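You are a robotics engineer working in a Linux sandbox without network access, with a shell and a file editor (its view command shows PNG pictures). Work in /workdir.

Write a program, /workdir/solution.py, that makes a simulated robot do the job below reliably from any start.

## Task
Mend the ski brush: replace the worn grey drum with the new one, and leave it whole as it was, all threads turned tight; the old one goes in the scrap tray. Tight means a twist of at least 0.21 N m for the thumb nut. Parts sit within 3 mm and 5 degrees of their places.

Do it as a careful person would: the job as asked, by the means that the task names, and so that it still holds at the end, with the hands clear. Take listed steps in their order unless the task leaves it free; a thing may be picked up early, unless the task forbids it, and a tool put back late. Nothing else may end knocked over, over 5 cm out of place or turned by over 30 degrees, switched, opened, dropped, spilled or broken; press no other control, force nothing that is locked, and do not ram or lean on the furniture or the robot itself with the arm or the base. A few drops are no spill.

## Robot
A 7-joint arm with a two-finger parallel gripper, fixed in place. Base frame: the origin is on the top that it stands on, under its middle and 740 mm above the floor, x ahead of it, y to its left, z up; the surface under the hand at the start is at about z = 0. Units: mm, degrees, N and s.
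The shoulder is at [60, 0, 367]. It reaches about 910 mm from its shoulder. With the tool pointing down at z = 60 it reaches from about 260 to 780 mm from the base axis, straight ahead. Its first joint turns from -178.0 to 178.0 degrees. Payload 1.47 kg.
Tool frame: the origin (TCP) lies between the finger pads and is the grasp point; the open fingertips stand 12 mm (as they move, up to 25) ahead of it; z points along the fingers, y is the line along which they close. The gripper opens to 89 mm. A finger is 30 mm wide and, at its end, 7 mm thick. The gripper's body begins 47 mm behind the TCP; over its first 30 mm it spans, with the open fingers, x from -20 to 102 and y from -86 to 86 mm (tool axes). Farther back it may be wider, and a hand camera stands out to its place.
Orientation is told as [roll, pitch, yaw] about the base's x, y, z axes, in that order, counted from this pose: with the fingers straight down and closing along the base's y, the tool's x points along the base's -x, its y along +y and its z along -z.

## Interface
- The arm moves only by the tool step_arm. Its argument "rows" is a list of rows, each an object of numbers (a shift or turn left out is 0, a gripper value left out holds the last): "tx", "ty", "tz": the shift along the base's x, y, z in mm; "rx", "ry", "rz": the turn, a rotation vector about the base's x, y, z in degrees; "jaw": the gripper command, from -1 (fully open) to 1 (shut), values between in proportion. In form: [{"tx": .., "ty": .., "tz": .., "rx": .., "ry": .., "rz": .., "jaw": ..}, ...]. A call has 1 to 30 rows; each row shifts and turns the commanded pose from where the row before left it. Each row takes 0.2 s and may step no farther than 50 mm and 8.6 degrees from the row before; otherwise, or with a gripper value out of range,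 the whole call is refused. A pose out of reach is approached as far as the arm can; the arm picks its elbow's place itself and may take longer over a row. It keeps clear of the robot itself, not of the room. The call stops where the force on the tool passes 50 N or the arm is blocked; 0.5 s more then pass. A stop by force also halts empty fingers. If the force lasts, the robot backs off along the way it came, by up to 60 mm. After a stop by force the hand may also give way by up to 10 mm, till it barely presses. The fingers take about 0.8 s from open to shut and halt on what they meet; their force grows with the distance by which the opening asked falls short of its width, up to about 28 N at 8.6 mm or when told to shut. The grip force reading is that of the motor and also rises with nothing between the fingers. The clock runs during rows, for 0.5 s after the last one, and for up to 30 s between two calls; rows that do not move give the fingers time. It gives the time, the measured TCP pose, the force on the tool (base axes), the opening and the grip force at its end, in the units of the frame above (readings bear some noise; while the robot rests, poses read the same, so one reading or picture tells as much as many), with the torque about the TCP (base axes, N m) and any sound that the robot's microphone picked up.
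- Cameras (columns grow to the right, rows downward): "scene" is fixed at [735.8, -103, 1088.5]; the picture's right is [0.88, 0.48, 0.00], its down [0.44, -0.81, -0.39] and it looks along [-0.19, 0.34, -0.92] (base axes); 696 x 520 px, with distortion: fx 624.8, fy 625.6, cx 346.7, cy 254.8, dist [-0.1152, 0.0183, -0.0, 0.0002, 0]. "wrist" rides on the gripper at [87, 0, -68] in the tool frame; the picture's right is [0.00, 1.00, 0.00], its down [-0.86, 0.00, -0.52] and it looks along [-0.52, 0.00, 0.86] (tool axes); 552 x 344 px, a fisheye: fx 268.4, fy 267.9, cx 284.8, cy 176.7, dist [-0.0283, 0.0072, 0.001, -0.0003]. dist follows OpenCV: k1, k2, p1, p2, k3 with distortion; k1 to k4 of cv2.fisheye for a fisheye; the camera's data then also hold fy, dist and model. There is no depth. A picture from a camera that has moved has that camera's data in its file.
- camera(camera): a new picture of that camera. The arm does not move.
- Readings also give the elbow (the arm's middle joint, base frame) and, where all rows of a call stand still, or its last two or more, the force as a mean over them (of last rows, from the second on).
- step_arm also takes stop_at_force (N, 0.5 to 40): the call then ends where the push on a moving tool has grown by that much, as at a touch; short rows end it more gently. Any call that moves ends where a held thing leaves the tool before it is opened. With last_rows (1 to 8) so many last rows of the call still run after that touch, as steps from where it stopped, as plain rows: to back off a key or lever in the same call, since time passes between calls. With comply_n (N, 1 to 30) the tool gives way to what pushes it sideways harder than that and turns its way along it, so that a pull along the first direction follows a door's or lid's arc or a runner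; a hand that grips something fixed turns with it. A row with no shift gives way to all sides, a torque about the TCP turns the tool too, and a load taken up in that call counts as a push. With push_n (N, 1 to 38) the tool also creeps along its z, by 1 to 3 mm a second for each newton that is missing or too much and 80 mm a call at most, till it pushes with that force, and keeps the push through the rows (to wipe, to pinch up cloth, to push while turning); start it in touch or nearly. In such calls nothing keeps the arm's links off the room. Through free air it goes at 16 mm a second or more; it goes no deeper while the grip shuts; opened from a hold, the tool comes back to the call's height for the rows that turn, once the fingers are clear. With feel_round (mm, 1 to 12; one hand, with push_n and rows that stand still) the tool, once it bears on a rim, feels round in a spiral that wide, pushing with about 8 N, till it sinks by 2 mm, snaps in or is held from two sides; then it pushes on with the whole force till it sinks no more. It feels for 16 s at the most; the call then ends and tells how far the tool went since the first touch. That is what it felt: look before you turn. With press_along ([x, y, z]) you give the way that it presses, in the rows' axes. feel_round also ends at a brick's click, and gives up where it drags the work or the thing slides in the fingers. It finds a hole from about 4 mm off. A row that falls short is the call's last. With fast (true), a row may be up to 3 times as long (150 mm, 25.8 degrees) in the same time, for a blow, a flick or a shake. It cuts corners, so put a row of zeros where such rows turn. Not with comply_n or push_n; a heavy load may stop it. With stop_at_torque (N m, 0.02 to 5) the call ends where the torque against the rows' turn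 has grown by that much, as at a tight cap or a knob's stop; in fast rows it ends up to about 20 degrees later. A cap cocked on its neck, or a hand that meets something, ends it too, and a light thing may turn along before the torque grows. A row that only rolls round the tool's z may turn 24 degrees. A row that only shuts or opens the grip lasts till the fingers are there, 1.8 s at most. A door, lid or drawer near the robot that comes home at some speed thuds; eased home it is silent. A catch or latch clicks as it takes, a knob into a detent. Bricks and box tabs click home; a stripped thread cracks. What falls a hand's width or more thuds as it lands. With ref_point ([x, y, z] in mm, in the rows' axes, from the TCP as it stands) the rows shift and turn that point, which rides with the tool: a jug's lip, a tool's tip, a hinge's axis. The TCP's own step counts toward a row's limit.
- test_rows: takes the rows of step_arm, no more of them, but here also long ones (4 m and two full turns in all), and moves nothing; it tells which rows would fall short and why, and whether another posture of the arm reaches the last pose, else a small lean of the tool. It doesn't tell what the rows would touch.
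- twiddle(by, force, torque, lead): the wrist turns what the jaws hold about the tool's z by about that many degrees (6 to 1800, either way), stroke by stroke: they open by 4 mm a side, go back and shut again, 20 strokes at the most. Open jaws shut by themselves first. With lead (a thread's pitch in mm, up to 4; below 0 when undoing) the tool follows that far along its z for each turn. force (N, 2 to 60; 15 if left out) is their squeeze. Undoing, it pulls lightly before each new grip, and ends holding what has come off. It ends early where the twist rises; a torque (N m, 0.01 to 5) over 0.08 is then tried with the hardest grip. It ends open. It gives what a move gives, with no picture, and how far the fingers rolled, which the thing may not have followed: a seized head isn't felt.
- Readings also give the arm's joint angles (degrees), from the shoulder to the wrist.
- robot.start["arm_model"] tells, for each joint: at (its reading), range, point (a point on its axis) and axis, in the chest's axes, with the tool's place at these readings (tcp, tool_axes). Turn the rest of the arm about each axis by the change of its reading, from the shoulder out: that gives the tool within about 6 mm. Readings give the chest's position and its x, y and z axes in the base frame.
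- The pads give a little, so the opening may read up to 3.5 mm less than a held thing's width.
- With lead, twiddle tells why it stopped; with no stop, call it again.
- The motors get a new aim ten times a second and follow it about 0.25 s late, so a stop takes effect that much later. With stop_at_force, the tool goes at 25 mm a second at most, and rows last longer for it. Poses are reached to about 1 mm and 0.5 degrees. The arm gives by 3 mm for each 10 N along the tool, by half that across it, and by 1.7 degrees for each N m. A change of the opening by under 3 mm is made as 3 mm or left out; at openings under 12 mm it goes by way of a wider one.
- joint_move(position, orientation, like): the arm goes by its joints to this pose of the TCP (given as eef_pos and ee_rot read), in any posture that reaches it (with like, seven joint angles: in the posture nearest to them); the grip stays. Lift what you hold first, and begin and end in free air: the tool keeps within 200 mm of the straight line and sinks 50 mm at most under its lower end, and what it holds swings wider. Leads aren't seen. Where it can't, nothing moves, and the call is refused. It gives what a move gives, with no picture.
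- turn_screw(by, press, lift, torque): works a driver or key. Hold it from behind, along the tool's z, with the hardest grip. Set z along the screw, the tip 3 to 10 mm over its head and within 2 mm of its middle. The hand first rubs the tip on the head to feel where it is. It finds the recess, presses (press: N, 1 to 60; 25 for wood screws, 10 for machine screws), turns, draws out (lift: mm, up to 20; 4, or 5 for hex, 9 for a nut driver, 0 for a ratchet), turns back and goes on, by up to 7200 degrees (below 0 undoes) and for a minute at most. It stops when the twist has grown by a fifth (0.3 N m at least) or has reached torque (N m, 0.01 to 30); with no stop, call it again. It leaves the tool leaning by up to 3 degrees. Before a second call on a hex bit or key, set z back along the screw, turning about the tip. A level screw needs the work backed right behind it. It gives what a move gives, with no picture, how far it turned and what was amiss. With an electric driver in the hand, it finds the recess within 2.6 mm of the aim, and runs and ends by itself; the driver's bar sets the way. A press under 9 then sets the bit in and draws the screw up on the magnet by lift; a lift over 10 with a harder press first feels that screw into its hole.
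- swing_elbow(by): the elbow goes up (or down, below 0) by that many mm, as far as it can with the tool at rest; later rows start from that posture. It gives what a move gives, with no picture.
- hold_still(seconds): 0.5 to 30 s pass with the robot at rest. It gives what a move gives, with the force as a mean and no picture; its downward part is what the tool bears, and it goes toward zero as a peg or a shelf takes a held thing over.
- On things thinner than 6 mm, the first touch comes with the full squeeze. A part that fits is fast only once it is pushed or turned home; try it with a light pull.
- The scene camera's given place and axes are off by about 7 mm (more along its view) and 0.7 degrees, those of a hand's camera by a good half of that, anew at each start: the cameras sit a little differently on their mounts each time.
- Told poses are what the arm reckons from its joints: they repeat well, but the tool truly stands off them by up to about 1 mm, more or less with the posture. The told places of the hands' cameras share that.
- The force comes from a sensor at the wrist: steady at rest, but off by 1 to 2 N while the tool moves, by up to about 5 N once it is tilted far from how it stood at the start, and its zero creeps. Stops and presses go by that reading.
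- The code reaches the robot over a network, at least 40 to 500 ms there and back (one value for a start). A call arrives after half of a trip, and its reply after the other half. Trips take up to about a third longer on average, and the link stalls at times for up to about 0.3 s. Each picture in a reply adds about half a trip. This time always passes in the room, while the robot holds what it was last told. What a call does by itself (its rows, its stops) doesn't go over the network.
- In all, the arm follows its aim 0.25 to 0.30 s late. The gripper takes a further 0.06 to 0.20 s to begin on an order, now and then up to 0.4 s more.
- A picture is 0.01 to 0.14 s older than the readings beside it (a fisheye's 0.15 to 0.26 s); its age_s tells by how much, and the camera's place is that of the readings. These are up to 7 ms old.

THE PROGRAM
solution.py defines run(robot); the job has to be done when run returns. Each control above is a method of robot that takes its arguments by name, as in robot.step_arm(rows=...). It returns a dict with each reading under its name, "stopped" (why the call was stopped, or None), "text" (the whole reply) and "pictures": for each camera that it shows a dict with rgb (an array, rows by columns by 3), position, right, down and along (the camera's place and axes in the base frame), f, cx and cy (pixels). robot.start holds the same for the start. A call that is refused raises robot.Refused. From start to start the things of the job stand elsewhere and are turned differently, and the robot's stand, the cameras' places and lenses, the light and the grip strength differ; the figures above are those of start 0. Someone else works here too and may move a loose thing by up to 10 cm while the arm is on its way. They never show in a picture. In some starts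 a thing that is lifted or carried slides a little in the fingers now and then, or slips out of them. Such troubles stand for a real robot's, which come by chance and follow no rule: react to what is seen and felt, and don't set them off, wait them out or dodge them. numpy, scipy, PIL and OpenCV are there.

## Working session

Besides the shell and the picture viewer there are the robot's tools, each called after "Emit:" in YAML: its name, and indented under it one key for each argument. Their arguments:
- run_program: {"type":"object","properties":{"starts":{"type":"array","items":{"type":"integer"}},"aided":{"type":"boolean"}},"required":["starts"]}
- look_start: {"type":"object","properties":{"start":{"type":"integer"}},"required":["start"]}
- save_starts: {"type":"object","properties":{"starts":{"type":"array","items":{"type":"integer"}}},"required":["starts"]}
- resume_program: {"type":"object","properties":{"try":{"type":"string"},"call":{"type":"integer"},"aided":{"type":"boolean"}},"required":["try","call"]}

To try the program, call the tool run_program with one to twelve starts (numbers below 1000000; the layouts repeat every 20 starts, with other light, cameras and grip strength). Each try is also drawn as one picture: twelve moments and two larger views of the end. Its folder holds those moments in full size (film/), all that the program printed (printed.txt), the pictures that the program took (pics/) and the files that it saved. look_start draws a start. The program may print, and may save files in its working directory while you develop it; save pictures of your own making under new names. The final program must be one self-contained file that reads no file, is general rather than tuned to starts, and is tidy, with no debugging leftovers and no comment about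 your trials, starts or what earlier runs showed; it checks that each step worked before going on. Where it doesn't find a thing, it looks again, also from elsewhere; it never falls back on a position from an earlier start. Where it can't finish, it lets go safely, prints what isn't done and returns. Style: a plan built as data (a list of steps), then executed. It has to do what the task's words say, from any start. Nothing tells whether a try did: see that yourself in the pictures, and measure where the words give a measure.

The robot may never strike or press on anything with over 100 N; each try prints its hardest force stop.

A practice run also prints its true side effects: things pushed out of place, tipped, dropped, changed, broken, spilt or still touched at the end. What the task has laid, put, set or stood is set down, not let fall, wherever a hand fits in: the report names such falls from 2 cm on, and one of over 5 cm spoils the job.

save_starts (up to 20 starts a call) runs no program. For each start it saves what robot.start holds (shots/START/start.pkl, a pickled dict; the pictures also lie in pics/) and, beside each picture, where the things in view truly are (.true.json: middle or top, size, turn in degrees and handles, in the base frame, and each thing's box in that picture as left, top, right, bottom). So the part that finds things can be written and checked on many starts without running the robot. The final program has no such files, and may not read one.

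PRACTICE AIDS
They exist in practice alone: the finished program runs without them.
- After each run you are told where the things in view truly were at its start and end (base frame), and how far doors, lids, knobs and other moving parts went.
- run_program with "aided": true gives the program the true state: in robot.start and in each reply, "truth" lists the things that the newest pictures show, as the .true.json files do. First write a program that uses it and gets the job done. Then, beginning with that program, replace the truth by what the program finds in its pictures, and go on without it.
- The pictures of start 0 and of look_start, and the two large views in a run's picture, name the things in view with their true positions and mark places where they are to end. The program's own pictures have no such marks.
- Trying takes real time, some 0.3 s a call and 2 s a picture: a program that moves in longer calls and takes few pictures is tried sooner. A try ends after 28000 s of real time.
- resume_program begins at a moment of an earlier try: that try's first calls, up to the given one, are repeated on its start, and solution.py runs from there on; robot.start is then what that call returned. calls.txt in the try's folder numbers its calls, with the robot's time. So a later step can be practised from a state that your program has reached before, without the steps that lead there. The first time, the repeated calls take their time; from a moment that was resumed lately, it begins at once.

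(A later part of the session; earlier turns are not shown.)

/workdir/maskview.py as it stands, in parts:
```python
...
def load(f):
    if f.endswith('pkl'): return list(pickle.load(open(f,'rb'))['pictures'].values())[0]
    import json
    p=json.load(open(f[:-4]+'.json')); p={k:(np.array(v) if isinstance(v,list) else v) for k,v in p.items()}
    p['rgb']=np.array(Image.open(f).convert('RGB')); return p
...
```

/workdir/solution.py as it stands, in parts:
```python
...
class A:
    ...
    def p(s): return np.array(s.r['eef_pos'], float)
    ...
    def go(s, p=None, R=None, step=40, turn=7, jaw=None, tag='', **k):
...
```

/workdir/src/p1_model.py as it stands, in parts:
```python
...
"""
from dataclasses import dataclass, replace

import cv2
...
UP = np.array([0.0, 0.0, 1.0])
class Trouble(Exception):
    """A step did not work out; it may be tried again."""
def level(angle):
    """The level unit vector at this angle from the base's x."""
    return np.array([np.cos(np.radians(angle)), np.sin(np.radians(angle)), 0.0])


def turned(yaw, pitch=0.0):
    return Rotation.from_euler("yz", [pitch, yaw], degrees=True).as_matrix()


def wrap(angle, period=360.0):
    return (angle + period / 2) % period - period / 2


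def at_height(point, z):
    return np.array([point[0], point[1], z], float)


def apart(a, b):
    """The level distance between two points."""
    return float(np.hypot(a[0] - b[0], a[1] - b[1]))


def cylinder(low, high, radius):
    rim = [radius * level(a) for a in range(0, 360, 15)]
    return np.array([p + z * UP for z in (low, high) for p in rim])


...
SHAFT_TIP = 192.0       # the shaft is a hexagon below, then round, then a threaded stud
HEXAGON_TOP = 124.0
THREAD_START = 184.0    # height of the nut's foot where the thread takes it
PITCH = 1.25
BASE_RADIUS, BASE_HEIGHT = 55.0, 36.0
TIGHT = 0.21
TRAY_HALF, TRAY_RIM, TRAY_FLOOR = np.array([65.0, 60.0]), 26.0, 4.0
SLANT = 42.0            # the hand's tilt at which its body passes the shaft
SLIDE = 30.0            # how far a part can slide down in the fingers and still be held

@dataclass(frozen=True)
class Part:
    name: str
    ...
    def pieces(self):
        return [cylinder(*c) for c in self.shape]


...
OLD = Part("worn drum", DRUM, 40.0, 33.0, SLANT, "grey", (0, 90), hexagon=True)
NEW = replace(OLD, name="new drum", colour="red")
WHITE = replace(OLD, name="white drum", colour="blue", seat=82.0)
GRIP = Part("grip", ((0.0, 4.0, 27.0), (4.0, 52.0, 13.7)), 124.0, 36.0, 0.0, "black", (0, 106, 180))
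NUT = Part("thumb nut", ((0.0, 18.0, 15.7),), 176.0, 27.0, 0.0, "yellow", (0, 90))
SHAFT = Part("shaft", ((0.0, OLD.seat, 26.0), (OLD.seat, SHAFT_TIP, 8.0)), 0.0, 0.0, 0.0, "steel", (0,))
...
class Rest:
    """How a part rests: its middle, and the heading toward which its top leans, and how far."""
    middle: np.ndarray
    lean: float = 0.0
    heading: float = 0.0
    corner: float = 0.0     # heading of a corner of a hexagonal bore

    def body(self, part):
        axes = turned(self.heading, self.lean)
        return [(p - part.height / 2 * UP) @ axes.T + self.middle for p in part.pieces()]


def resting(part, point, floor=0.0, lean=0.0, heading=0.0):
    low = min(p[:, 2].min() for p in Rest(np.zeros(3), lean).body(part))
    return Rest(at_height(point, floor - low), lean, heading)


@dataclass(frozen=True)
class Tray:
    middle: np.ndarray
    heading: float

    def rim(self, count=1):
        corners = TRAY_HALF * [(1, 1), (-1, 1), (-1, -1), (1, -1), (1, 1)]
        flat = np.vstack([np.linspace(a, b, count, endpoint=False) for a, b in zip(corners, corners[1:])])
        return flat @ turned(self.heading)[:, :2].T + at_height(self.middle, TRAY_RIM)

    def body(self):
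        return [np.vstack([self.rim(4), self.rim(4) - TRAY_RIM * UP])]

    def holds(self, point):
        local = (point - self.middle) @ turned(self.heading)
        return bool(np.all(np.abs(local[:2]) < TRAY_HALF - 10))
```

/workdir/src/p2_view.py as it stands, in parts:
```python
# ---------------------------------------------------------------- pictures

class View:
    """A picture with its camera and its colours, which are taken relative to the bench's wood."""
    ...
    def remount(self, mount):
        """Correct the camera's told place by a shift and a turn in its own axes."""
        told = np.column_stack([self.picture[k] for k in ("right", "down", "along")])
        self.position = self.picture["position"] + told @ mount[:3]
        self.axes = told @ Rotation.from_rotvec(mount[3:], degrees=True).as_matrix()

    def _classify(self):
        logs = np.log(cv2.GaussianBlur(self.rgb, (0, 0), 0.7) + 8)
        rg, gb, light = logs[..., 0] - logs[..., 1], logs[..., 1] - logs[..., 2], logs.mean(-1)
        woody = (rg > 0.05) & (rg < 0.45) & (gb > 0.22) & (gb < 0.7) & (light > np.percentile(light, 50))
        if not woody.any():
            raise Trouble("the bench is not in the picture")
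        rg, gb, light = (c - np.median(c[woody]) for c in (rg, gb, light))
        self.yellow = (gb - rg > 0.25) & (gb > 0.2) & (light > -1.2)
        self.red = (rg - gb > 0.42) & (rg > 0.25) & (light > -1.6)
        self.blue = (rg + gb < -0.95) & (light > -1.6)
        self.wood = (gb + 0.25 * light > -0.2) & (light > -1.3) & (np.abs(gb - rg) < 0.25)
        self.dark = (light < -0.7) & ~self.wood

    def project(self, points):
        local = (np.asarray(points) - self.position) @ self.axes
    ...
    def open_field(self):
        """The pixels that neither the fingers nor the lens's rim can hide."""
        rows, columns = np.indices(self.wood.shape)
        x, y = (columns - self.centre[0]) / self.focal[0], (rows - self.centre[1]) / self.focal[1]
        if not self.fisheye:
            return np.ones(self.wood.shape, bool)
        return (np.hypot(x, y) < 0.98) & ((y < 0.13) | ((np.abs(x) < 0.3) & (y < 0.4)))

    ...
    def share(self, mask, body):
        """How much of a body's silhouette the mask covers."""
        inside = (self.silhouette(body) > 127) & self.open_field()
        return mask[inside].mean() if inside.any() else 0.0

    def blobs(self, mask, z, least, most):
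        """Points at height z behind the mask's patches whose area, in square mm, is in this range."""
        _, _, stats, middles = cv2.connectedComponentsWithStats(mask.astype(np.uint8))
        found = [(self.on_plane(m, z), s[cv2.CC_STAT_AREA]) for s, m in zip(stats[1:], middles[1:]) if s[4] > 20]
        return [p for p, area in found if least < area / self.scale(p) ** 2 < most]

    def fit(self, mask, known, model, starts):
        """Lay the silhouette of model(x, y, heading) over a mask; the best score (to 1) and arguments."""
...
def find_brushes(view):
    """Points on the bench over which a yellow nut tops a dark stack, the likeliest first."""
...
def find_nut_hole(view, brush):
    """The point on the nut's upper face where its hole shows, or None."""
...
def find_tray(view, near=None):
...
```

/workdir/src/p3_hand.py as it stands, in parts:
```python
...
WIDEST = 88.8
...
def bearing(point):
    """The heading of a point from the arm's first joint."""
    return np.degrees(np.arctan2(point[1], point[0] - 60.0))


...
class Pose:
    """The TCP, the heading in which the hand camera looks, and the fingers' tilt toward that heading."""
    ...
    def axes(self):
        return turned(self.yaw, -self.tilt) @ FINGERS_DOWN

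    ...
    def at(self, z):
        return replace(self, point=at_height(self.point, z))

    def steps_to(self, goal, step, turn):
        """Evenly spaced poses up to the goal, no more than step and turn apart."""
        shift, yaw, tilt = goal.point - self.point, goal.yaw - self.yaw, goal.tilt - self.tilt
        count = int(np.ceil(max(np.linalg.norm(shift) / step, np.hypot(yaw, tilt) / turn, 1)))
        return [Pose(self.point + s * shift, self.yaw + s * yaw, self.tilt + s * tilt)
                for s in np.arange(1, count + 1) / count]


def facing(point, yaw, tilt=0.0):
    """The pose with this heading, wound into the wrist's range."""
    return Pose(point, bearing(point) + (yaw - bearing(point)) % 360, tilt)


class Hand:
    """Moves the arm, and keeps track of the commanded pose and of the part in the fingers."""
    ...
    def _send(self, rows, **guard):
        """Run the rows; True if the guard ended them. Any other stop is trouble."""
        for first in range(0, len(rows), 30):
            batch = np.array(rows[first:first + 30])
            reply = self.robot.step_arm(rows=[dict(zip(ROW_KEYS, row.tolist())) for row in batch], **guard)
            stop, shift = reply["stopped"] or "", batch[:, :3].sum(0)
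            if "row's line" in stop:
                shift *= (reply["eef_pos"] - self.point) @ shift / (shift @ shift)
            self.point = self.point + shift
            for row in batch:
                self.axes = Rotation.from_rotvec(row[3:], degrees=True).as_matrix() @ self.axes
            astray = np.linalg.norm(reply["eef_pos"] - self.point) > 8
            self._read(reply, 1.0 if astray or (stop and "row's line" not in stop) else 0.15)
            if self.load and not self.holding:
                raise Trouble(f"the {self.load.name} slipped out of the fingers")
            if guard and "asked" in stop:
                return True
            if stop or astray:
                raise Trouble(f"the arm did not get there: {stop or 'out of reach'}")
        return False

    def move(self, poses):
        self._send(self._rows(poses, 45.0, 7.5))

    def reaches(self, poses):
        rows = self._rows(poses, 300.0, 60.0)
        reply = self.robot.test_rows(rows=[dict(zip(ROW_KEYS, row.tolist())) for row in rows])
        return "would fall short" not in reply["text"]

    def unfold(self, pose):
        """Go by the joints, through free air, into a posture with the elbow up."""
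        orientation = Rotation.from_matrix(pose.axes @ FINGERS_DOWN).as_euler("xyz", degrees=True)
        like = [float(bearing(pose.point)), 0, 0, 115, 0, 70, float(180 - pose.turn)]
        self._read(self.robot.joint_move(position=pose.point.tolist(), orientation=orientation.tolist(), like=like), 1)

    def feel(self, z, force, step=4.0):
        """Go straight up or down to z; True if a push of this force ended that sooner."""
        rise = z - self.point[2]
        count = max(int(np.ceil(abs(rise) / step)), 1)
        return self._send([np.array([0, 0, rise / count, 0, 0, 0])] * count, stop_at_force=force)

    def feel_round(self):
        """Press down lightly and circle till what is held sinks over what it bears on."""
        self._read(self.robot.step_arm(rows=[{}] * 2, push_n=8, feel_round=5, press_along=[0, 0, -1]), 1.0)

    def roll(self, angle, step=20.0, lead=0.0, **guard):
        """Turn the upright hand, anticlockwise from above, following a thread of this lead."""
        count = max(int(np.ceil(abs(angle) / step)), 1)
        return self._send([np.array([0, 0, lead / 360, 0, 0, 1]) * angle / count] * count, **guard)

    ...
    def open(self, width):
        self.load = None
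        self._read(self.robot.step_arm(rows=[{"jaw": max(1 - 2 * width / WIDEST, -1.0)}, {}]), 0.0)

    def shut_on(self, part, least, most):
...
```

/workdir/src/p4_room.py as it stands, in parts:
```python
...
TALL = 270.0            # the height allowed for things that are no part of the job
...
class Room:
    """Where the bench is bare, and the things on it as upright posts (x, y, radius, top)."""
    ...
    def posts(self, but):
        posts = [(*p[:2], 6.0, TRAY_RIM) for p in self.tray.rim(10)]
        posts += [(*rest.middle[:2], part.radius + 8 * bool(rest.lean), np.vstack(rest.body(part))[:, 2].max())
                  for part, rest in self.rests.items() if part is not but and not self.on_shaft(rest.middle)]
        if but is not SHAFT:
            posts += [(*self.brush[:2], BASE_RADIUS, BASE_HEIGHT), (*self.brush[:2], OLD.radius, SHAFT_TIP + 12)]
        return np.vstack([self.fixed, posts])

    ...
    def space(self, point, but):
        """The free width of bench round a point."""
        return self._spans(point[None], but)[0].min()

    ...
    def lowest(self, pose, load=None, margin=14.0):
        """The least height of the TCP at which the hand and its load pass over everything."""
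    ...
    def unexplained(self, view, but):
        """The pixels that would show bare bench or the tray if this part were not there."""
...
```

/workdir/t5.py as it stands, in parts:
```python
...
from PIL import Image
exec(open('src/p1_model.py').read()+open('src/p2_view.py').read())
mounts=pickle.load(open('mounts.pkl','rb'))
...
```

View /workdir/v/m1.png

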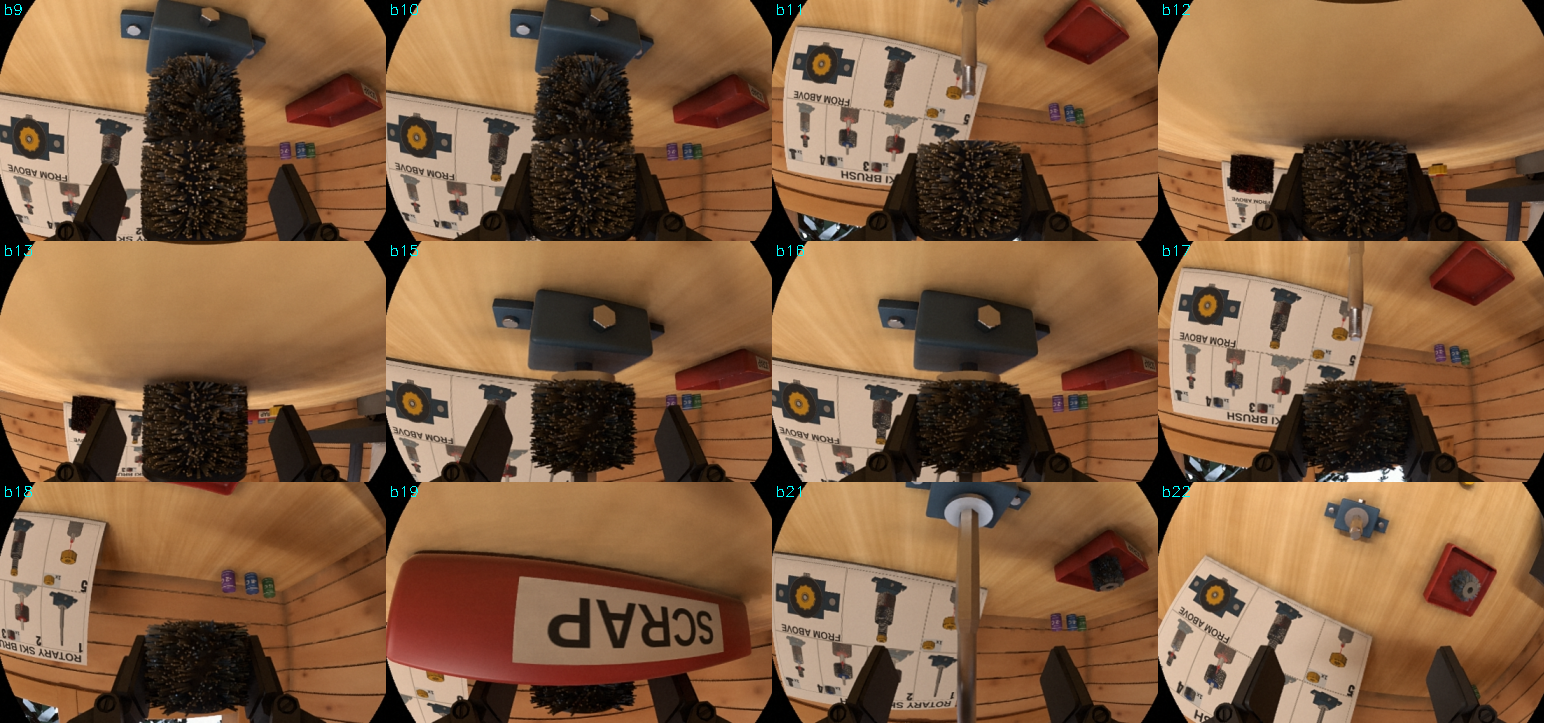

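```bash
cd /workdir; python - <<'E'
s=open('src/p2_view.py').read()
s=s.replace('''        self.dark = (light < -0.7) & ~self.wood
''','''        self.dark = (light < -0.7) & ~self.wood
        self.paints = {"yellow": self.yellow, "red": self.red, "blue": self.blue}
''')
s=s.rstrip('\n')+'''


def find_part(view, part, near, known):
    """How the part rests among the known pixels, the match nearest to a point; None if there is none."""
    scale = view.scale(at_height(near, 0))
    labels, _ = ndimage.label(view.red)
    tray = view.red & (np.bincount(labels.ravel())[labels] > 2500 * scale ** 2)
    mask = ndimage.binary_fill_holes(view.yellow if part is NUT else ~view.wood & ~tray)
    speck = cv2.getStructuringElement(cv2.MORPH_ELLIPSE, (2 * int(5 * scale) + 1,) * 2)
    area = np.pi * part.radius ** 2
    points = view.blobs(cv2.morphologyEx(np.uint8(mask & known), cv2.MORPH_OPEN, speck),
                        part.height / 2, 0.3 * area, 4 * area)
    if part.hexagon and part.colour in view.paints:
        points += view.blobs(view.paints[part.colour] & known, part.height, 350, 1300)
    found = []
    for point in sorted(points, key=lambda p: apart(p, near))[:6]:
        in_tray = view.share(tray, [cylinder(0, 1, part.radius + 15) + at_height(point, 0)]) > 0.25
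        score, rest = match_part(view, part, point, TRAY_FLOOR * in_tray, mask, known)
        others = [paint & ~tray for colour, paint in view.paints.items() if colour != part.colour]
        if score > 0.55 and view.share(np.any(others, axis=0), rest.body(part)) < 0.12:
            found.append((score - apart(rest.middle, near) / 1500, rest))
    return max(found, key=lambda f: f[0], default=(0, None))[1]


def match_part(view, part, point, floor, mask, known):
    """The part's best fitting rest near a point, with its score; a bore seen from above settles it."""
    matches = []
    for lean in part.leans:
        headings = range(0, 360 if part is GRIP else 180, 60) if lean % 180 else [0]
        score, (x, y, heading) = view.fit(
            mask, known, lambda x, y, a: resting(part, (x, y), floor, lean, a).body(part),
            [(point[0], point[1], a) for a in headings])
        rest = resting(part, (x, y), floor, lean, heading)
        bore = lean == 0 and part.colour in view.paints and view.bore(part, rest.middle + part.height / 2 * UP)
        if bore and score > 0.55:
            return score + 0.2, Rest(bore[0] - part.height / 2 * UP, corner=bore[1])
        matches.append((score, rest))
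    return max(matches, key=lambda m: m[0])


'''
open('src/p2_view.py','w').write(s)
s=open('src/p1_model.py').read()
s=s.replace('''    corner: float = 0.0     # heading of a corner of a hexagonal bore
''','''    corner: float = None    # heading of a corner of its bore, where that was seen
''')
s=s.replace("        return bool(np.all(np.abs(local[:2]) < TRAY_HALF - 10))\n","        return bool(np.all(np.abs(local[:2]) < TRAY_HALF - 15))\n")
open('src/p1_model.py','w').write(s.rstrip('\n')+'\n\n\n')
E
cat > src/p5_job.py <<'E'
# ---------------------------------------------------------------- the job

OVERVIEW = 400.0        # height of the TCP for a look over the bench
TURNS = range(60, 301, 10)
STROKE = (30.0, 330.0)  # the hand's turns between which the wrist rolls the nut
LEAST_HOLD = 31.0       # height of the TCP at which a slanted hand just clears the bench


class Job:
    def __init__(self, robot):
        self.robot, self.hand, self.room = robot, Hand(robot), None
        self.mount = np.zeros(6)
        self.seated = {OLD, WHITE, GRIP, NUT}
        self.corner = None      # heading of a corner of the shaft's hexagon, once known

    # ------------------------------------------------------------ looking

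    def look(self):
        self.hand.rest()
        return View(self.robot.camera(camera="wrist")["pictures"]["wrist"], self.mount)

    def look_from_scene(self):
        return View(self.robot.camera(camera="scene")["pictures"]["scene"])

    def brush_guesses(self):
        """Places where a brush seems to stand: first in the start's pictures, then looking round."""
        for picture in self.robot.start["pictures"].values():
            yield from find_brushes(View(picture))
        for heading in (0, 45, 90, -45, -90):
            self.hand.unfold(Pose(450 * level(heading) + OVERVIEW * UP, heading + 180))
            yield from find_brushes(self.look()) + find_brushes(self.look_from_scene())

    def overviews(self, point):
        """Pictures of the bench round a point, from high up and from three sides."""
        for turn in (290, 180, 70):
            self.travel(facing(at_height(point, OVERVIEW), bearing(point) + turn))
            yield self.look()

    def survey(self, _):
        """Find the brush, calibrate the hand camera on its nut, and map the bench."""
        self.mount, self.room = np.zeros(6), None
        for guess in self.brush_guesses():
            self.hand.unfold(Pose(guess + OVERVIEW * UP, bearing(guess) + 290))
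            hole = find_nut_hole(self.look(), guess)
            views = list(self.overviews(guess if hole is None else hole))
            holes = [find_nut_hole(view, guess) for view in views]
            if any(hole is not None for hole in holes):
                break
        else:
            raise Trouble("the brush is not to be found")
        over = at_height(np.mean([hole for hole in holes if hole is not None], axis=0), TALL + 10)
        for turn, ahead in ((70, 0), (125, 50), (180, 0), (235, 50), (290, 50)):
            self.travel(facing(over + ahead * level(bearing(over) + turn), bearing(over) + turn))
            views.append(self.look())
            holes.append(find_nut_hole(views[-1], over))
        sightings = [(view, hole) for view, hole in zip(views, holes) if hole is not None]
        mount, hole, miss = calibrate(sightings)
        if len(sightings) < 4 or miss > 2.0:
            raise Trouble("the looks at the nut do not agree")
        for view in views:
            view.remount(mount)
        brush = at_height(hole, 0)
        tray = first(find_tray(view) for view in views)
        drums = (find_part(view, NEW, brush, view.open_field()) for view in views)
        drum = first(d for d in drums if d and d.corner is not None)
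        if not (tray and drum):
            raise Trouble("the tray or the new drum is not in sight")
        rests = {part: resting(part, brush, part.seat) for part in self.seated}
        self.mount, self.room = mount, Room(brush, tray, {**rests, NEW: drum}, views)

    def spot(self, part, view, near):
        self.room.tray = find_tray(view, self.room.tray.middle) or self.room.tray
        return find_part(view, part, near, self.room.unexplained(view, part))

    def examine(self, part, point):
        """The part's rest near a point, from close looks on two sides that agree; None if it is not there."""
        start = np.clip(self.hand.pose.turn % 180, 60, 120) + 180 * (self.hand.pose.turn > 180)
        seen, misses = [], 0
        for turn in start + np.array([0, 180, 90, 0, 180, 90]) * np.sign(180 - start):
            yaw = bearing(point) + turn
            pose = facing(at_height(point + 45 * level(yaw), 130), yaw)
            pose = pose.at(max(pose.point[2], self.room.lowest(pose)))
            if not self.hand.reaches([pose]):
                continue
            self.travel(pose)
            rest = self.spot(part, self.look(), point)
            if rest is None:
                misses += 1
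                if misses > len(seen) + 1:
                    return None
                continue
            point = rest.middle
            for other in seen[::-1]:
                if rest.agrees(other):
                    return rest.mean(other, part)
            seen.append(rest)
        return seen[-1] if seen else None

    def part_guesses(self, part):
        """Places where a part may be: where it was last, then where wider looks show it."""
        near = self.room.rests[part].middle
        yield near
        round_brush = [self.room.brush + 180 * level(bearing(self.room.brush) + a) for a in (90, 270)]
        for view in chain([self.look_from_scene()], *map(self.overviews, [self.room.brush, *round_brush])):
            rest = self.spot(part, view, near)
            if rest:
                yield rest.middle

    def find(self, part):
        """How a part rests now, on the shaft or on the bench."""
        rests = self.room.rests
        if part in self.seated:
            return rests[part]
        if apart(rests[part].middle, self.room.brush) < BASE_RADIUS:
            top = self.feel_stack(part.seat + part.height / 2)
            if top:
                rests[part] = resting(part, self.room.brush, top - part.height)
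                return rests[part]
        rest = first(self.examine(part, guess) for guess in self.part_guesses(part))
        if not rest:
            raise Trouble(f"the {part.name} is not to be found")
        rests[part] = rest
        return rest

    def feel_stack(self, lowest):
        """The height of the top of what is on the shaft, by fingers astride it; None if it is under lowest."""
        tips = 28.3
        self.hand.open(20.0)
        pose = self.at_shaft(lowest + tips, SLANT)
        self.travel(pose.at(SHAFT_TIP + GRIP.height + tips))
        top = self.hand.point[2] - tips if self.hand.feel(lowest + tips, 6.0, 5.0) else None
        self.hand.move([pose.at(SHAFT_TIP + tips + 20)])
        return top

    # ------------------------------------------------------------ choosing poses and going there

    def travel(self, goal):
        """Go to a pose, no higher on the way than is needed to pass over things."""
        path = [self.hand.pose] + self.hand.pose.steps_to(goal, 30.0, 7.0)
        if self.room:
            needs = ndimage.maximum_filter1d([self.room.lowest(pose, self.hand.load) for pose in path], 3)
            needs = np.maximum(needs, [pose.point[2] for pose in path])
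            heights = np.minimum(np.maximum.accumulate(needs), np.maximum.accumulate(needs[::-1])[::-1])
            path = [pose.at(z) for pose, z in zip(path, heights)] + [goal]
        self.hand.move([pose for last, pose in zip([self.hand.pose] + path, path) if pose.differs(last)] or [goal])

    def best(self, poses, but, least=8.0):
        """The roomiest and handiest of these poses that the arm reaches, or None."""
        now = self.hand.pose

        def cost(entry):
            gap, pose = entry
            strain = abs(np.sin(np.radians(pose.tilt))) * np.cos(np.radians(pose.turn)) ** 2
            return 12 * strain + 0.03 * abs(pose.turn - now.turn) - min(gap, 40)

        ranked = sorted(((self.room.gap(pose, but), pose) for pose in poses), key=cost)
        clear = [pose for gap, pose in ranked if gap >= least and 20 < pose.turn < 340]
        return first(pose for pose in clear[:12] if self.hand.reaches([pose.at(pose.point[2] + 120), pose]))

    def approach(self, point, tilt, but, least=8.0):
        return self.best([Pose(point, bearing(point) + turn, tilt) for turn in TURNS], but, least)

    def at_shaft(self, z, tilt, yaws=None):
        point = at_height(self.room.brush, z)
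        yaws = bearing(point) + np.array(TURNS) if yaws is None else yaws
        pose = self.best([facing(point, yaw, tilt) for yaw in yaws], SHAFT, -20.0)
        if not pose:
            raise Trouble("the hand has no room at the shaft")
        return pose

    def parking(self, part, z, tilt):
        """A pose that sets a part down on a free piece of bench."""
        points = [self.room.brush + r * level(a) + z * UP for r in (130, 170, 210, 250) for a in range(0, 360, 12)]
        points = [point for point in points if 330 < apart(point, (0, 0)) < 620]
        points.sort(key=lambda p: 0.2 * apart(p, self.room.brush) + 0.05 * apart(p, self.hand.point)
                    - min(self.room.space(p, part), 115))
        pose = first(self.approach(point, tilt, part, 20.0) for point in points[:15])
        if not pose:
            raise Trouble(f"there is no room to set the {part.name} down")
        return pose

    # ------------------------------------------------------------ handling parts

    def grasp(self, part, rest, pose, widths=None):
        """Lower the open fingers round a part and shut them."""
        self.hand.open(WIDEST if widths else 2 * part.radius + 30)
        self.travel(pose.at(rest.top(part) + 40))
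        if not self.room.on_shaft(rest.middle):
            view = self.look()
            if view.share(view.yellow if part is NUT else ~view.wood, rest.body(part)) < 0.45:
                raise Trouble(f"the {part.name} is no longer where it was seen")
        if self.hand.feel(pose.point[2], 6.0, 5.0) and self.hand.point[2] > pose.point[2] + 4:
            raise Trouble(f"the fingers met something over the {part.name}")
        self.hand.shut_on(part, *(widths or (part.width - 5, part.width + 3)))
        self.seated.discard(part)

    def lift(self, part):
        """Draw the held part straight up, off the shaft if it is on it."""
        on_shaft = self.room.on_shaft(self.hand.point)
        clear = max(SHAFT_TIP + part.hold + 5, self.hand.point[2] + 15) if on_shaft else self.hand.point[2] + 15
        if self.hand.feel(clear, 18.0, 5.0):
            self.release(part, resting(part, self.hand.point, self.hand.point[2] - part.hold))
            raise Trouble(f"the {part.name} is caught")

    def release(self, part, rest):
        self.room.rests[part] = rest
        self.hand.open(self.hand.gripped + 24)
        self.hand.move([self.hand.pose.at(max(rest.top(part), self.hand.point[2]) + 40)])

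    def set_down(self, part, pose, floor=0.0):
        """Lower the held part till it bears on the bench or the tray, and let go."""
        self.travel(pose.at(pose.point[2] + SLIDE + 5))
        if not self.hand.feel(pose.point[2] - 12, 5.0, 3.0):
            raise Trouble(f"nothing bears the {part.name}")
        self.release(part, resting(part, pose.point, floor))

    def park(self, part):
        pose = self.parking(part, part.hold, part.tilt)
        self.set_down(part, pose)
        return pose

    def grasp_anyhow(self, part, rest):
        """Take a part from straight above, however it rests."""
        point = at_height(rest.middle, max(rest.middle[2] + 6, rest.top(part) - 18, NUT.hold))
        across = [facing(point, rest.heading + a) for a in (0, 180)] if rest.lean % 180 else []
        pose = self.best(across, part, 0.0) or self.approach(point, 0.0, part, -40.0)
        if not pose:
            raise Trouble(f"the {part.name} is out of reach")
        self.grasp(part, rest, pose, (12.0, 75.0))
        self.lift(part)
        return pose

    def stand_up(self, part, rest):
        """Take a lying part with a slanted hand and swing it upright; False if there is no room for that."""
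        holds = {}
        for heading in [rest.heading] if part is GRIP else [rest.heading, rest.heading + 180]:
            axis = turned(heading, rest.lean)[:, 2]
            point = rest.middle + (part.hold + 6 * (part is GRIP) - 3 * (part is NUT) - part.height / 2) * axis
            point[2] = max(point[2], LEAST_HOLD + rest.bottom(part))
            for yaw, tilt, final in ((heading, 45 - rest.lean, 45), (heading + 180, 45, 45 - rest.lean)):
                holds[facing(point, yaw, tilt)] = final
        pose = self.best(holds, part, 5.0)
        if pose:
            self.grasp(part, rest, pose)
            self.lift(part)
            self.set_down(part, self.parking(part, max(part.hold, LEAST_HOLD), holds[pose]))
        return bool(pose)

    def fetch(self, part):
        """Get a part into the fingers, upright and at its usual hold; its rest and the hand's pose."""
        for _ in range(5):
            rest = self.find(part)
            z = rest.bottom(part) + part.hold
            if self.room.on_shaft(rest.middle):
                pose = self.at_shaft(z, part.tilt)
            else:
                pose = rest.lean == 0 and self.approach(at_height(rest.middle, z), part.tilt, part)
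            if pose:
                self.grasp(part, rest, pose)
                return rest, pose
            if not (rest.lean and self.stand_up(part, rest)):
                self.set_down(part, self.parking(part, self.grasp_anyhow(part, rest).point[2], 0.0))
        raise Trouble(f"the {part.name} does not stand free")

    def lower(self, part, seat):
        """Lower the held part down the shaft, feeling for the way in; the height of its foot, had it not slid."""
        pose, twists, searches = self.hand.pose, [9, -9, 18, -18, 27, -27], 2
        while self.hand.feel(seat + part.hold - 6, 10.0, 5.0 if part is not NUT else 3.0):
            foot = self.hand.point[2] - part.hold
            if foot < min(seat + SLIDE + 2, SHAFT_TIP - 4):
                return foot
            if part.hexagon and foot < HEXAGON_TOP + SLIDE + 2 and twists:
                above = self.hand.pose.at(self.hand.point[2] + 5)
                self.hand.move([above, replace(above, yaw=pose.yaw + twists.pop(0))])
            elif searches:
                searches -= 1
                self.hand.feel_round()
            else:
                raise Trouble(f"the {part.name} does not go down the shaft")
        raise Trouble(f"the {part.name} found no seat")

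    def carry_to_shaft(self, part, seat, yaws=None):
        self.lift(part)
        pose = self.at_shaft(seat + part.hold, part.tilt, yaws)
        self.travel(pose.at(SHAFT_TIP + part.hold + SLIDE))

    def on_thread(self):
        """Whether the held nut resists a light pull."""
        pose, before = self.hand.pose, self.hand.rest()
        self.hand.move([pose.at(pose.point[2] + 4)])
        after = self.hand.rest()
        self.hand.move([pose])
        return after[2] - min(before[2], 0) < -3.0 and after[2] - before[2] < -3.0

    def regrip(self, turn):
        """Let go of the nut, roll the hand to this turn and take the nut again."""
        self.hand.open(NUT.width + 13)
        self.hand.roll(turn - self.hand.pose.turn)
        self.hand.move([replace(self.hand.pose, point=at_height(self.room.brush, self.hand.point[2]), tilt=0.0)])
        self.hand.shut_on(NUT, NUT.width - 5, NUT.width + 3)

    def recover(self):
        """After trouble: note where a part fell, or set down what is still held."""
        hand, part = self.hand, self.hand.load
        if part and hand.holding:
            self.lift(part)
            self.park(part)
        elif part:
            self.room.rests[part] = resting(part, hand.point)
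        hand.open(WIDEST)
        if self.room:
            hand.move([hand.pose.at(max(hand.point[2] + 10, self.room.lowest(hand.pose)))])

    # ------------------------------------------------------------ the steps

    def unscrew(self, nut):
        rest, _ = self.fetch(nut)
        if self.room.on_shaft(rest.middle):
            for _ in range(14):
                self.hand.roll(STROKE[1] - self.hand.pose.turn, lead=PITCH)
                if not self.on_thread():
                    break
                self.regrip(STROKE[0])
        self.lift(nut)
        self.park(nut)

    def take_off(self, part):
        rest = self.find(part)
        if rest.lean == 0 and self.room.space(rest.middle, part) > 70:
            return
        was_seated = part in self.seated
        _, taken = self.fetch(part)
        self.lift(part)
        parked = self.park(part)
        if part.hexagon and was_seated:
            corner = self.find(part).corner
            self.corner = None if corner is None else corner - parked.yaw + taken.yaw

    def scrap(self, part):
        """Set the part in the tray, unless a look shows that it is there."""
        for _ in range(4):
            rest = self.find(part)
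            if self.room.tray.holds(rest.middle):
                return
            if self.room.on_shaft(rest.middle):
                _, pose = self.fetch(part)
                self.lift(part)
                z = part.hold
            else:
                pose = self.grasp_anyhow(part, rest)
                z = pose.point[2]
            self.set_down(part, self.over_tray(part, z + TRAY_FLOOR, pose.tilt), TRAY_FLOOR)
        raise Trouble(f"the {part.name} is not in the tray")

    def over_tray(self, part, z, tilt):
        """Carry the held part over the tray and see that the tray is still there; the pose to set it down in."""
        for _ in range(3):
            tray = self.room.tray
            pose = self.approach(at_height(tray.middle, z), tilt, part, -10.0)
            if not pose:
                raise Trouble("the hand has no room at the tray")
            self.travel(pose.at(z + 110))
            self.room.tray = find_tray(self.look(), tray.middle) or tray
            if apart(self.room.tray.middle, tray.middle) < 15:
                return pose
        raise Trouble("the tray does not keep its place")

    def put_on(self, part):
        rest, pose = self.fetch(part)
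        if not self.room.on_shaft(rest.middle):
            keyed = part.hexagon and self.corner is not None and rest.corner is not None
            yaws = pose.yaw + self.corner - rest.corner + np.arange(0, 360, 60) if keyed else None
            self.carry_to_shaft(part, part.seat, yaws)
        foot = self.lower(part, part.seat)
        if part.hexagon and rest.corner is not None:
            self.corner = rest.corner + self.hand.pose.yaw - pose.yaw
        self.release(part, resting(part, self.room.brush, part.seat))
        if foot > part.seat + 3:
            top = self.feel_stack(part.seat + part.height / 2)
            if not top or top > part.seat + part.height + 3:
                raise Trouble(f"the {part.name} is not in its seat")
        self.seated.add(part)

    def screw_on(self, nut):
        rest, _ = self.fetch(nut)
        if not self.room.on_shaft(rest.middle):
            self.carry_to_shaft(nut, THREAD_START, [bearing(self.room.brush) + STROKE[1]])
            self.lower(nut, THREAD_START)
            self.hand.move([self.hand.pose.at(self.hand.point[2] - 1)])
        self.room.rests[nut] = resting(nut, self.room.brush, THREAD_START)
        for stroke in range(14):
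            if self.hand.roll(STROKE[0] - self.hand.pose.turn, 15.0, PITCH, stop_at_torque=0.1):
                return self.release(nut, resting(nut, self.room.brush, nut.seat))
            if stroke == 1 and not self.on_thread():
                raise Trouble("the thread does not take the nut")
            self.regrip(STROKE[1])
        raise Trouble("the nut does not come to its seat")

    def tighten(self, nut):
        """Turn the nut till its twist reads well over the mark, and feel that it bears on the grip."""
        self.grasp(nut, self.room.rests[nut], self.at_shaft(nut.seat + nut.hold, 0.0))
        for _ in range(6):
            self.regrip(270.0)
            before = self.twist()
            self.hand.roll(-150.0, 2.5, PITCH, stop_at_torque=1.6 * TIGHT)
            if self.twist() - before > 1.3 * TIGHT:
                break
        else:
            self.release(nut, self.room.rests[nut])
            raise Trouble("the nut does not come tight")
        self.release(nut, self.room.rests[nut])
        top = self.feel_stack(nut.seat + nut.height / 2)
        if not top or top > nut.seat + nut.height + 3:
            raise Trouble("the nut is tight but not down on the grip")
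        self.seated.add(nut)

    def twist(self):
        return self.hand.reading["moment"][2]

    def withdraw(self, _):
        self.hand.open(WIDEST)
        self.travel(replace(self.hand.pose, tilt=0.0).at(OVERVIEW))


def first(candidates):
    return next((c for c in candidates if c), None)


PLAN = [
    ("find the brush, the tray and the new drum", Job.survey, None),
    ("unscrew the thumb nut", Job.unscrew, NUT),
    ("take off the grip", Job.take_off, GRIP),
    ("take off the white drum", Job.take_off, WHITE),
    ("put the worn drum in the scrap tray", Job.scrap, OLD),
    ("put on the new drum", Job.put_on, NEW),
    ("put on the white drum", Job.put_on, WHITE),
    ("put on the grip", Job.put_on, GRIP),
    ("screw on the thumb nut", Job.screw_on, NUT),
    ("tighten the thumb nut", Job.tighten, NUT),
    ("see that the worn drum is still in the tray", Job.scrap, OLD),
    ("take the hand away", Job.withdraw, None),
]
ATTEMPTS = 7


def run(robot):
    job = Job(robot)
    for index, (words, step, part) in enumerate(PLAN):
        for attempt in range(ATTEMPTS):
            try:
                if attempt:
                    job.recover()
                step(job, part)
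                break
            except (Trouble, robot.Refused) as trouble:
                print(f"{words}: {trouble}")
        else:
            with suppress(Trouble, robot.Refused):
                job.recover()
                job.withdraw(None)
            print("Not done:", "; ".join(words for words, _, _ in PLAN[index:]))
            return
    print("The brush is mended and the worn drum is in the scrap tray.")
E
python - <<'E'
s=open('/workdir/src/p1_model.py').read()
s=s.replace("from dataclasses import dataclass, replace\n","from contextlib import suppress\nfrom dataclasses import dataclass, replace\nfrom itertools import chain\n")
s=s.replace('''        return [(p - part.height / 2 * UP) @ axes.T + self.middle for p in part.pieces()]
''','''        return [(p - part.height / 2 * UP) @ axes.T + self.middle for p in part.pieces()]

    def bottom(self, part):
        return np.vstack(self.body(part))[:, 2].min()

    def top(self, part):
        return np.vstack(self.body(part))[:, 2].max()

    def agrees(self, other):
        return (self.lean == other.lean and apart(self.middle, other.middle) < 5
                and abs(wrap(self.heading - other.heading, 180)) * (self.lean % 180 > 0) < 20
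                and (self.corner is None) == (other.corner is None))

    def mean(self, other):
        corner = None if self.corner is None else self.corner + wrap(other.corner - self.corner, 60) / 2
        heading = self.heading + wrap(other.heading - self.heading, 180) / 2
        return Rest((self.middle + other.middle) / 2, self.lean, heading, corner)
''')
s=s.replace('''    low = min(p[:, 2].min() for p in Rest(np.zeros(3), lean).body(part))
    return Rest(at_height(point, floor - low), lean, heading)''','''    return Rest(at_height(point, floor - Rest(np.zeros(3), lean).bottom(part)), lean, heading)''')
open('/workdir/src/p1_model.py','w').write(s)
s=open('/workdir/src/p3_hand.py').read()
s=s.replace("@dataclass(frozen=True)\nclass Pose","@dataclass(frozen=True, eq=False)\nclass Pose")
s=s.replace('''    def steps_to(self''','''    def differs(self, other):
        return np.abs([*(self.point - other.point), self.yaw - other.yaw, self.tilt - other.tilt]).max() > 0.05

    def steps_to(self''')
s=s.replace("for first in range(0, len(rows), 30):\n            batch = np.array(rows[first:first + 30])","for index in range(0, len(rows), 30):\n            batch = np.array(rows[index:index + 30])")
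open('/workdir/src/p3_hand.py','w').write(s)
s=open('/workdir/src/p4_room.py').read()
s=s.replace("np.vstack(rest.body(part))[:, 2].max())","rest.top(part))")
open('/workdir/src/p4_room.py','w').write(s)
s=open('/workdir/src/p5_job.py').read()
s=s.replace("rest.mean(other, part)","rest.mean(other)")
s=s.replace('''        top = self.hand.point[2] - tips if self.hand.feel(lowest + tips, 6.0, 5.0) else None
''','''        touched = self.hand.feel(lowest + tips, 6.0, 5.0)
        top = self.hand.point[2] - tips if touched else None
''')
open('/workdir/src/p5_job.py','w').write(s)
E
cat > src/dev.py <<'E'


# ================================================================ development harness (not in the final file)
import sys as _sys, time as _time, pickle as _pickle, traceback as _tb, functools as _ft
np.set_printoptions(precision=1, suppress=True, linewidth=220)
_real_run = run
_NAMES = {'thumb nut': 'nut', 'brush grip': 'grip', 'white nylon drum': 'white', 'worn grey drum': 'old', 'new drum': 'new'}
_LOG = open('log.txt', 'w')
_S = dict(n=0, depth=0, t=0, pic=0)
def _log(*a): print('  ' * _S['depth'], *a, file=_LOG, flush=True)
def _truth(r):
    return ' '.join(f"{_NAMES[t['name']]}{t['centre']}y{t.get('yaw')}t{t.get('tilt')}" for t in r.get('truth') or [] if t['name'] in _NAMES)
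class _Proxy:
    def __init__(s, rb): s._rb = rb; s.start = rb.start; s.Refused = rb.Refused
    def __getattr__(s, name):
        def call(**k):
            _S['n'] += 1
            try: r = getattr(s._rb, name)(**k)
            except s.Refused as e:
                _log('#', _S['n'], name, 'REFUSED', e, k); raise
            o = {a: b for a, b in k.items() if a != 'rows'}
            if 'rows' in k: o['n'] = len(k['rows'])
            if name == 'camera':
                _S['pic'] += 1; _log('#', _S['n'], 'camera', k['camera'], 'pic', _S['pic'], _truth(r))
            elif name == 'test_rows':
                if 'would fall short' in r['text']: _log('#', _S['n'], 'test', r['text'][:200])
            else:
                _S['t'] = r['time_s']
                _log('#', _S['n'], name[:5], o, 't', r['time_s'], r['eef_pos'], r['ee_rot'], 'F', r['wrist_force'], 'Mz', r['moment'][2], 'op', r['opening'], 'J', [round(j) for j in r['joint angles']], (r['stopped'] or '')[:110])
                if 'feel_round' in k: _log(r['text'])
                if 'sound' in r['text'] or 'heard' in r['text']: _log('   SOUND', [l for l in r['text'].split('\n') if 'sound' in l or 'heard' in l])
            return r
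        return call
def _fmt(x):
    if isinstance(x, Part): return x.name
    if isinstance(x, Pose): return f'Pose({x.point} d{x.turn:.0f} t{x.tilt:.0f})'
    if isinstance(x, Rest): return f'Rest({x.middle} l{x.lean} h{x.heading:.0f} c{x.corner if x.corner is None else round(x.corner, 1)})'
    if isinstance(x, tuple): return '(' + ', '.join(map(_fmt, x)) + ')'
    if isinstance(x, (View, Job)): return ''
    if isinstance(x, float): return f'{x:.1f}'
    return str(x)[:80]
def _trace(f, quiet=False):
    @_ft.wraps(f)
    def g(*a, **k):
        if not quiet: _log('>', f.__name__, *map(_fmt, a))
        _S['depth'] += 1
        try: r = f(*a, **k)
        except Exception as e:
            _S['depth'] -= 1; _log('<!', f.__name__, repr(e)); raise
        _S['depth'] -= 1
        if r is not None or quiet: _log('<', f.__name__, _fmt(r))
        return r
    return g
for _n in ('find', 'examine', 'feel_stack', 'grasp', 'lift', 'release', 'set_down', 'grasp_anyhow', 'stand_up', 'lower', 'recover', 'over_tray', 'carry_to_shaft'):
    if hasattr(Job, _n): setattr(Job, _n, _trace(getattr(Job, _n)))
for _n in ('spot', 'on_thread', 'parking', 'at_shaft'):
    if hasattr(Job, _n): setattr(Job, _n, _trace(getattr(Job, _n), True))
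calibrate = _trace(calibrate, True)
PLAN[:] = [(w, _trace(s), p) for w, s, p in PLAN]
def run(robot):
    t0 = _time.process_time()
    try: _real_run(_Proxy(robot))
    except Exception:
        _log(_tb.format_exc()); print('CRASH', _tb.format_exc()[-400:])
    print('t', _S['t'], 'calls', _S['n'], 'pics', _S['pic'], 'cpu', round(_time.process_time() - t0))
E
cat > build.sh <<'E'
#!/bin/bash
cd /workdir; cat src/p[1-9]_*.py > core.py
case "$1" in final) cp core.py solution.py;; *) cat core.py src/dev.py "$@" > solution.py;; esac
python -c "import ast;ast.parse(open('solution.py').read())"; wc -l core.py
E
chmod +x build.sh; ./build.sh
```

```text
1068 core.py
```

```bash
cd /workdir; cat > t6.py <<'E'
import pickle, time
from PIL import Image
exec(open('core.py').read())
np.set_printoptions(precision=1,suppress=True,linewidth=200)
mounts=pickle.load(open('mounts.pkl','rb'))
def tr(l,n): return [t for t in l if t['name']==n][0]
ims=[]
for s in [0,1,2,3,5,7,8,10,13,17,18,19]:
    rs={n:pickle.load(open(f'runs/006_start{s}/{n}.pkl','rb')) for n in ['c0','c1','c3','c4','c5','c6','d0','d1','d3','e0']}
    V={n:View(r['pictures']['wrist'],mounts[s]) for n,r in rs.items()}
    B=np.array(tr(rs['c0']['truth'],'thumb nut')['centre'])*[1,1,0]
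    views=[V[n] for n in ['c0','c1','c3','c4','c5','c6']]
    t0=time.time()
    D=np.array(tr(rs['c0']['truth'],'new drum')['centre'])
    ds=[find_part(v,NEW,B,v.open_field()) for v in views]
    print(s,round(time.time()-t0,1),[d and (np.round((d.middle-D)[:2]).tolist(),d.lean,d.corner is not None) for d in ds])
    drum=first(d for d in ds if d and d.corner is not None)
    tray=first(find_tray(v) for v in views)
    t0=time.time(); room=Room(B,tray,{NEW:drum,**{p:resting(p,B,p.seat) for p in (OLD,WHITE,GRIP,NUT)}},views); t1=time.time()-t0
    o=[]
    for n in ['d0','d1','d3','e0']:
        D=np.array(tr(rs[n]['truth'],'new drum')['centre']); d=find_part(V[n],NEW,D,room.unexplained(V[n],NEW))
        o.append(d and (np.round((d.middle-D)[:2],1).tolist(),d.lean,d.corner is not None))
    t0=time.time(); g=[round(room.gap(Pose(B+73*UP,bearing(B)+a,42),SHAFT)) for a in range(60,301,20)]; t2=time.time()-t0
    print('   ',round(t1,2),round(t2,2),o,g,[round(room.gap(Pose(at_height(D,33),bearing(D)+a,42),NEW)) for a in range(60,301,20)])
    im=np.dstack([room.bare*200]*3).astype(np.uint8)
    for p in room.posts(None): cv2.circle(im,tuple(((p[:2]-room.origin[:2])/CELL).astype(int).tolist()),int(p[2]/CELL/(2 if p[3]==TALL else 1)),(255,0,0) if p[3]==TALL else (0,0,255),1)
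    ims.append(cv2.resize(im[::-1],None,fx=.7,fy=.7,interpolation=cv2.INTER_AREA))
Image.fromarray(np.vstack([np.hstack(ims[i:i+4]) for i in range(0,12,4)])).save('v/m3.png')
E
python t6.py
```

```text
0 3.0 [([-0.0, 1.0], 0.0, True), ([-0.0, 1.0], 0.0, True), ([-4.0, 4.0], 0, False), ([-619.0, 401.0], 90, False), ([-394.0, 47.0], 90, False), ([-11.0, 7.0], 90, False)]
    0.16 0.04 [([-0.1, -0.0], 0.0, True), ([0.1, -0.6], 0.0, True), ([-0.1, 0.2], 0.0, True), ([0.2, -0.6], 0.0, True)] [100, 87, 68, 51, 45, -2, -45, -49, -8, 49, 59, 65, 51] [49, 6, -27, -42, -56, -56, -44, -20, -55, -56, -56, -56, -3]
1 2.1 [([1.0, -1.0], 0.0, True), ([2.0, -1.0], 0.0, True), ([-583.0, 354.0], 90, False), ([-579.0, 355.0], 90, False), ([2.0, -2.0], 0.0, True), ([2.0, -2.0], 0.0, True)]
    0.12 0.05 [([1.3, -1.5], 0.0, True), ([0.5, -1.0], 0.0, True), ([0.8, -1.4], 0.0, True), ([1.0, -1.0], 0.0, True)] [82, 75, 79, 44, 25, 25, -16, -45, -45, -45, -26, 16, 52] [35, 49, 7, -56, -33, -20, -16, -56, -56, -56, -56, -54, 3]
2 3.0 [None, None, ([1.0, -1.0], 0.0, True), ([-0.0, -0.0], 0.0, True), ([0.0, -1.0], 0.0, True), ([-5.0, 6.0], 0, False)]
    0.11 0.05 [([0.6, -1.3], 0.0, True), ([0.4, -0.2], 0.0, True), ([0.1, -0.8], 0.0, True), ([0.9, -0.3], 0.0, True)] [81, 53, 46, 68, 85, 58, 8, -27, -41, -39, -15, 32, 53] [-12, -40, -53, -56, -49, -33, -11, -23, 29, 71, 43, -7, -25]
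3 2.0 [([1.0, 1.0], 0.0, True), ([2.0, 1.0], 0.0, True), None, ([-541.0, 249.0], 90, False), ([1.0, -0.0], 0.0, True), ([-0.0, 0.0], 0.0, True)]
    0.12 0.05 [([0.5, -0.4], 0.0, True), ([-0.4, -0.8], 0.0, True), ([0.7, -0.8], 0.0, True), ([0.8, -1.3], 0.0, True)] [99, 99, 94, 82, 78, 73, 40, 23, -21, -43, -45, -33, 5] [-2, -7, 1, 0, 7, 19, 9, -47, -56, -56, -56, -56, -50]
5 2.6 [([-0.0, 0.0], 0.0, True), ([-0.0, 0.0], 0.0, True), ([-0.0, 0.0], 0.0, True), ([-86.0, 676.0], 90, False), ([0.0, 8.0], 0, False), ([1.0, 8.0], 0, False)]
    0.11 0.05 [([-0.4, -0.2], 0.0, True), ([0.1, -0.8], 0.0, True), ([0.1, -0.9], 0.0, True), ([0.2, -0.1], 0.0, True)] [48, 49, 33, 20, 20, 24, 51, 5, -37, -45, -45, -31, 32] [13, 16, 25, 22, -29, -9, 31, 20, 14, 1, -14, -6, -31]
7 1.7 [([0.0, 0.0], 0.0, True), ([0.0, 0.0], 0.0, True), ([-0.0, 0.0], 0.0, True), ([-517.0, 348.0], 90, False), ([1.0, -0.0], 0.0, True), ([0.0, 0.0], 0.0, True)]
    0.11 0.05 [([-0.4, -0.1], 0.0, True), ([-0.0, 0.2], 0.0, True), ([-0.8, 0.6], 0.0, True), ([1.2, 0.7], 0.0, True)] [31, 27, 32, 41, 28, 20, 20, -30, -56, -25, 28, 30, 37] [-14, -6, -6, 1, 13, 29, 21, -30, -56, -56, -56, -25, -8]
8 1.8 [([1.0, 2.0], 0.0, True), ([1.0, 2.0], 0.0, True), None, ([-233.0, 747.0], 90, False), ([3.0, -1.0], 0.0, True), ([3.0, -1.0], 0.0, True)]
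    0.11 0.05 [([1.0, 1.3], 0.0, True), ([0.5, 1.5], 0.0, True), ([0.5, 0.6], 0.0, True), ([0.9, 0.8], 0.0, True)] [58, 58, 44, 31, 16, 1, -32, -56, -56, -56, -56, -56, -50] [-40, -56, -56, -56, -56, -56, -56, -56, -56, -56, -56, -56, -56]
10 2.6 [([1.0, 2.0], 0.0, True), None, ([-0.0, 1.0], 0.0, True), ([0.0, 0.0], 0.0, True), ([0.0, 2.0], 0.0, True), ([1.0, 1.0], 0.0, True)]
    0.12 0.04 [([-0.6, 1.2], 0.0, True), ([-0.6, 2.3], 0.0, True), ([-0.6, 2.5], 0.0, True), ([0.3, 2.8], 0.0, True)] [66, 73, 59, 46, 38, 34, 36, -19, -45, -41, 17, 22, 46] [-56, -48, -17, -6, -5, -50, -56, -56, -48, -1, -8, 5, 4]
13 2.5 [([-0.0, -1.0], 0.0, True), ([0.0, -1.0], 0.0, True), ([1.0, -1.0], 0.0, True), ([-552.0, 408.0], 90, False), ([-333.0, 59.0], 90, False), ([0.0, -2.0], 0.0, True)]
    0.1 0.04 [([-0.7, -0.5], 0.0, True), ([-0.0, -0.2], 0.0, True), ([-0.1, -0.4], 0.0, True), ([0.7, 0.2], 0.0, True)] [63, 61, 29, 20, 22, 9, -35, -45, -45, -45, -24, 32, 51] [37, 37, 12, 2, -28, -47, 1, -42, -56, -56, -48, -8, -35]
17 1.8 [([-1.0, -1.0], 0.0, True), ([0.0, 0.0], 0.0, True), None, ([-1.0, 2.0], 0.0, True), ([0.0, 0.0], 0.0, True), ([-1.0, -1.0], 0.0, True)]
    0.11 0.05 [([-0.2, 0.4], 0.0, True), ([-0.5, 0.3], 0.0, True), ([-0.1, 1.2], 0.0, True), ([-0.5, 0.1], 0.0, True)] [46, 40, 38, 42, 50, 56, 21, -35, -54, -56, -15, 30, 44] [0, 3, 5, -3, 1, -29, -56, -55, -18, 0, -2, -4, 1]
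18 2.3 [([0.0, 5.0], 90, False), ([-0.0, 6.0], 90, False), ([-0.0, -0.0], 0.0, True), ([-0.0, -1.0], 0.0, True), ([-1.0, -0.0], 0.0, True), ([-0.0, -1.0], 0.0, True)]
    0.11 0.04 [([-0.2, -0.9], 0.0, True), ([1.0, -0.8], 0.0, True), ([0.0, -0.4], 0.0, True), ([0.0, -1.0], 0.0, True)] [20, 23, 49, 61, 54, 41, 3, -45, -56, -56, -56, -17, 24] [6, 6, 10, 23, 40, 31, 18, 17, 10, -31, -56, -31, 10]
19 2.1 [([1.0, -1.0], 0.0, True), ([0.0, -0.0], 0.0, True), ([0.0, -0.0], 0.0, True), ([0.0, -1.0], 0.0, True), ([-1.0, 0.0], 0.0, True), ([0.0, -0.0], 0.0, True)]
    0.11 0.05 [([-0.4, -0.5], 0.0, True), ([-0.1, 0.1], 0.0, True), ([0.8, -0.3], 0.0, True), ([0.5, -0.0], 0.0, True)] [29, 39, 53, 61, 47, 35, 25, -24, -44, -45, -45, 4, 20] [-16, -45, -56, -53, -23, -16, -56, -56, -56, -30, 16, 6, -4]
```

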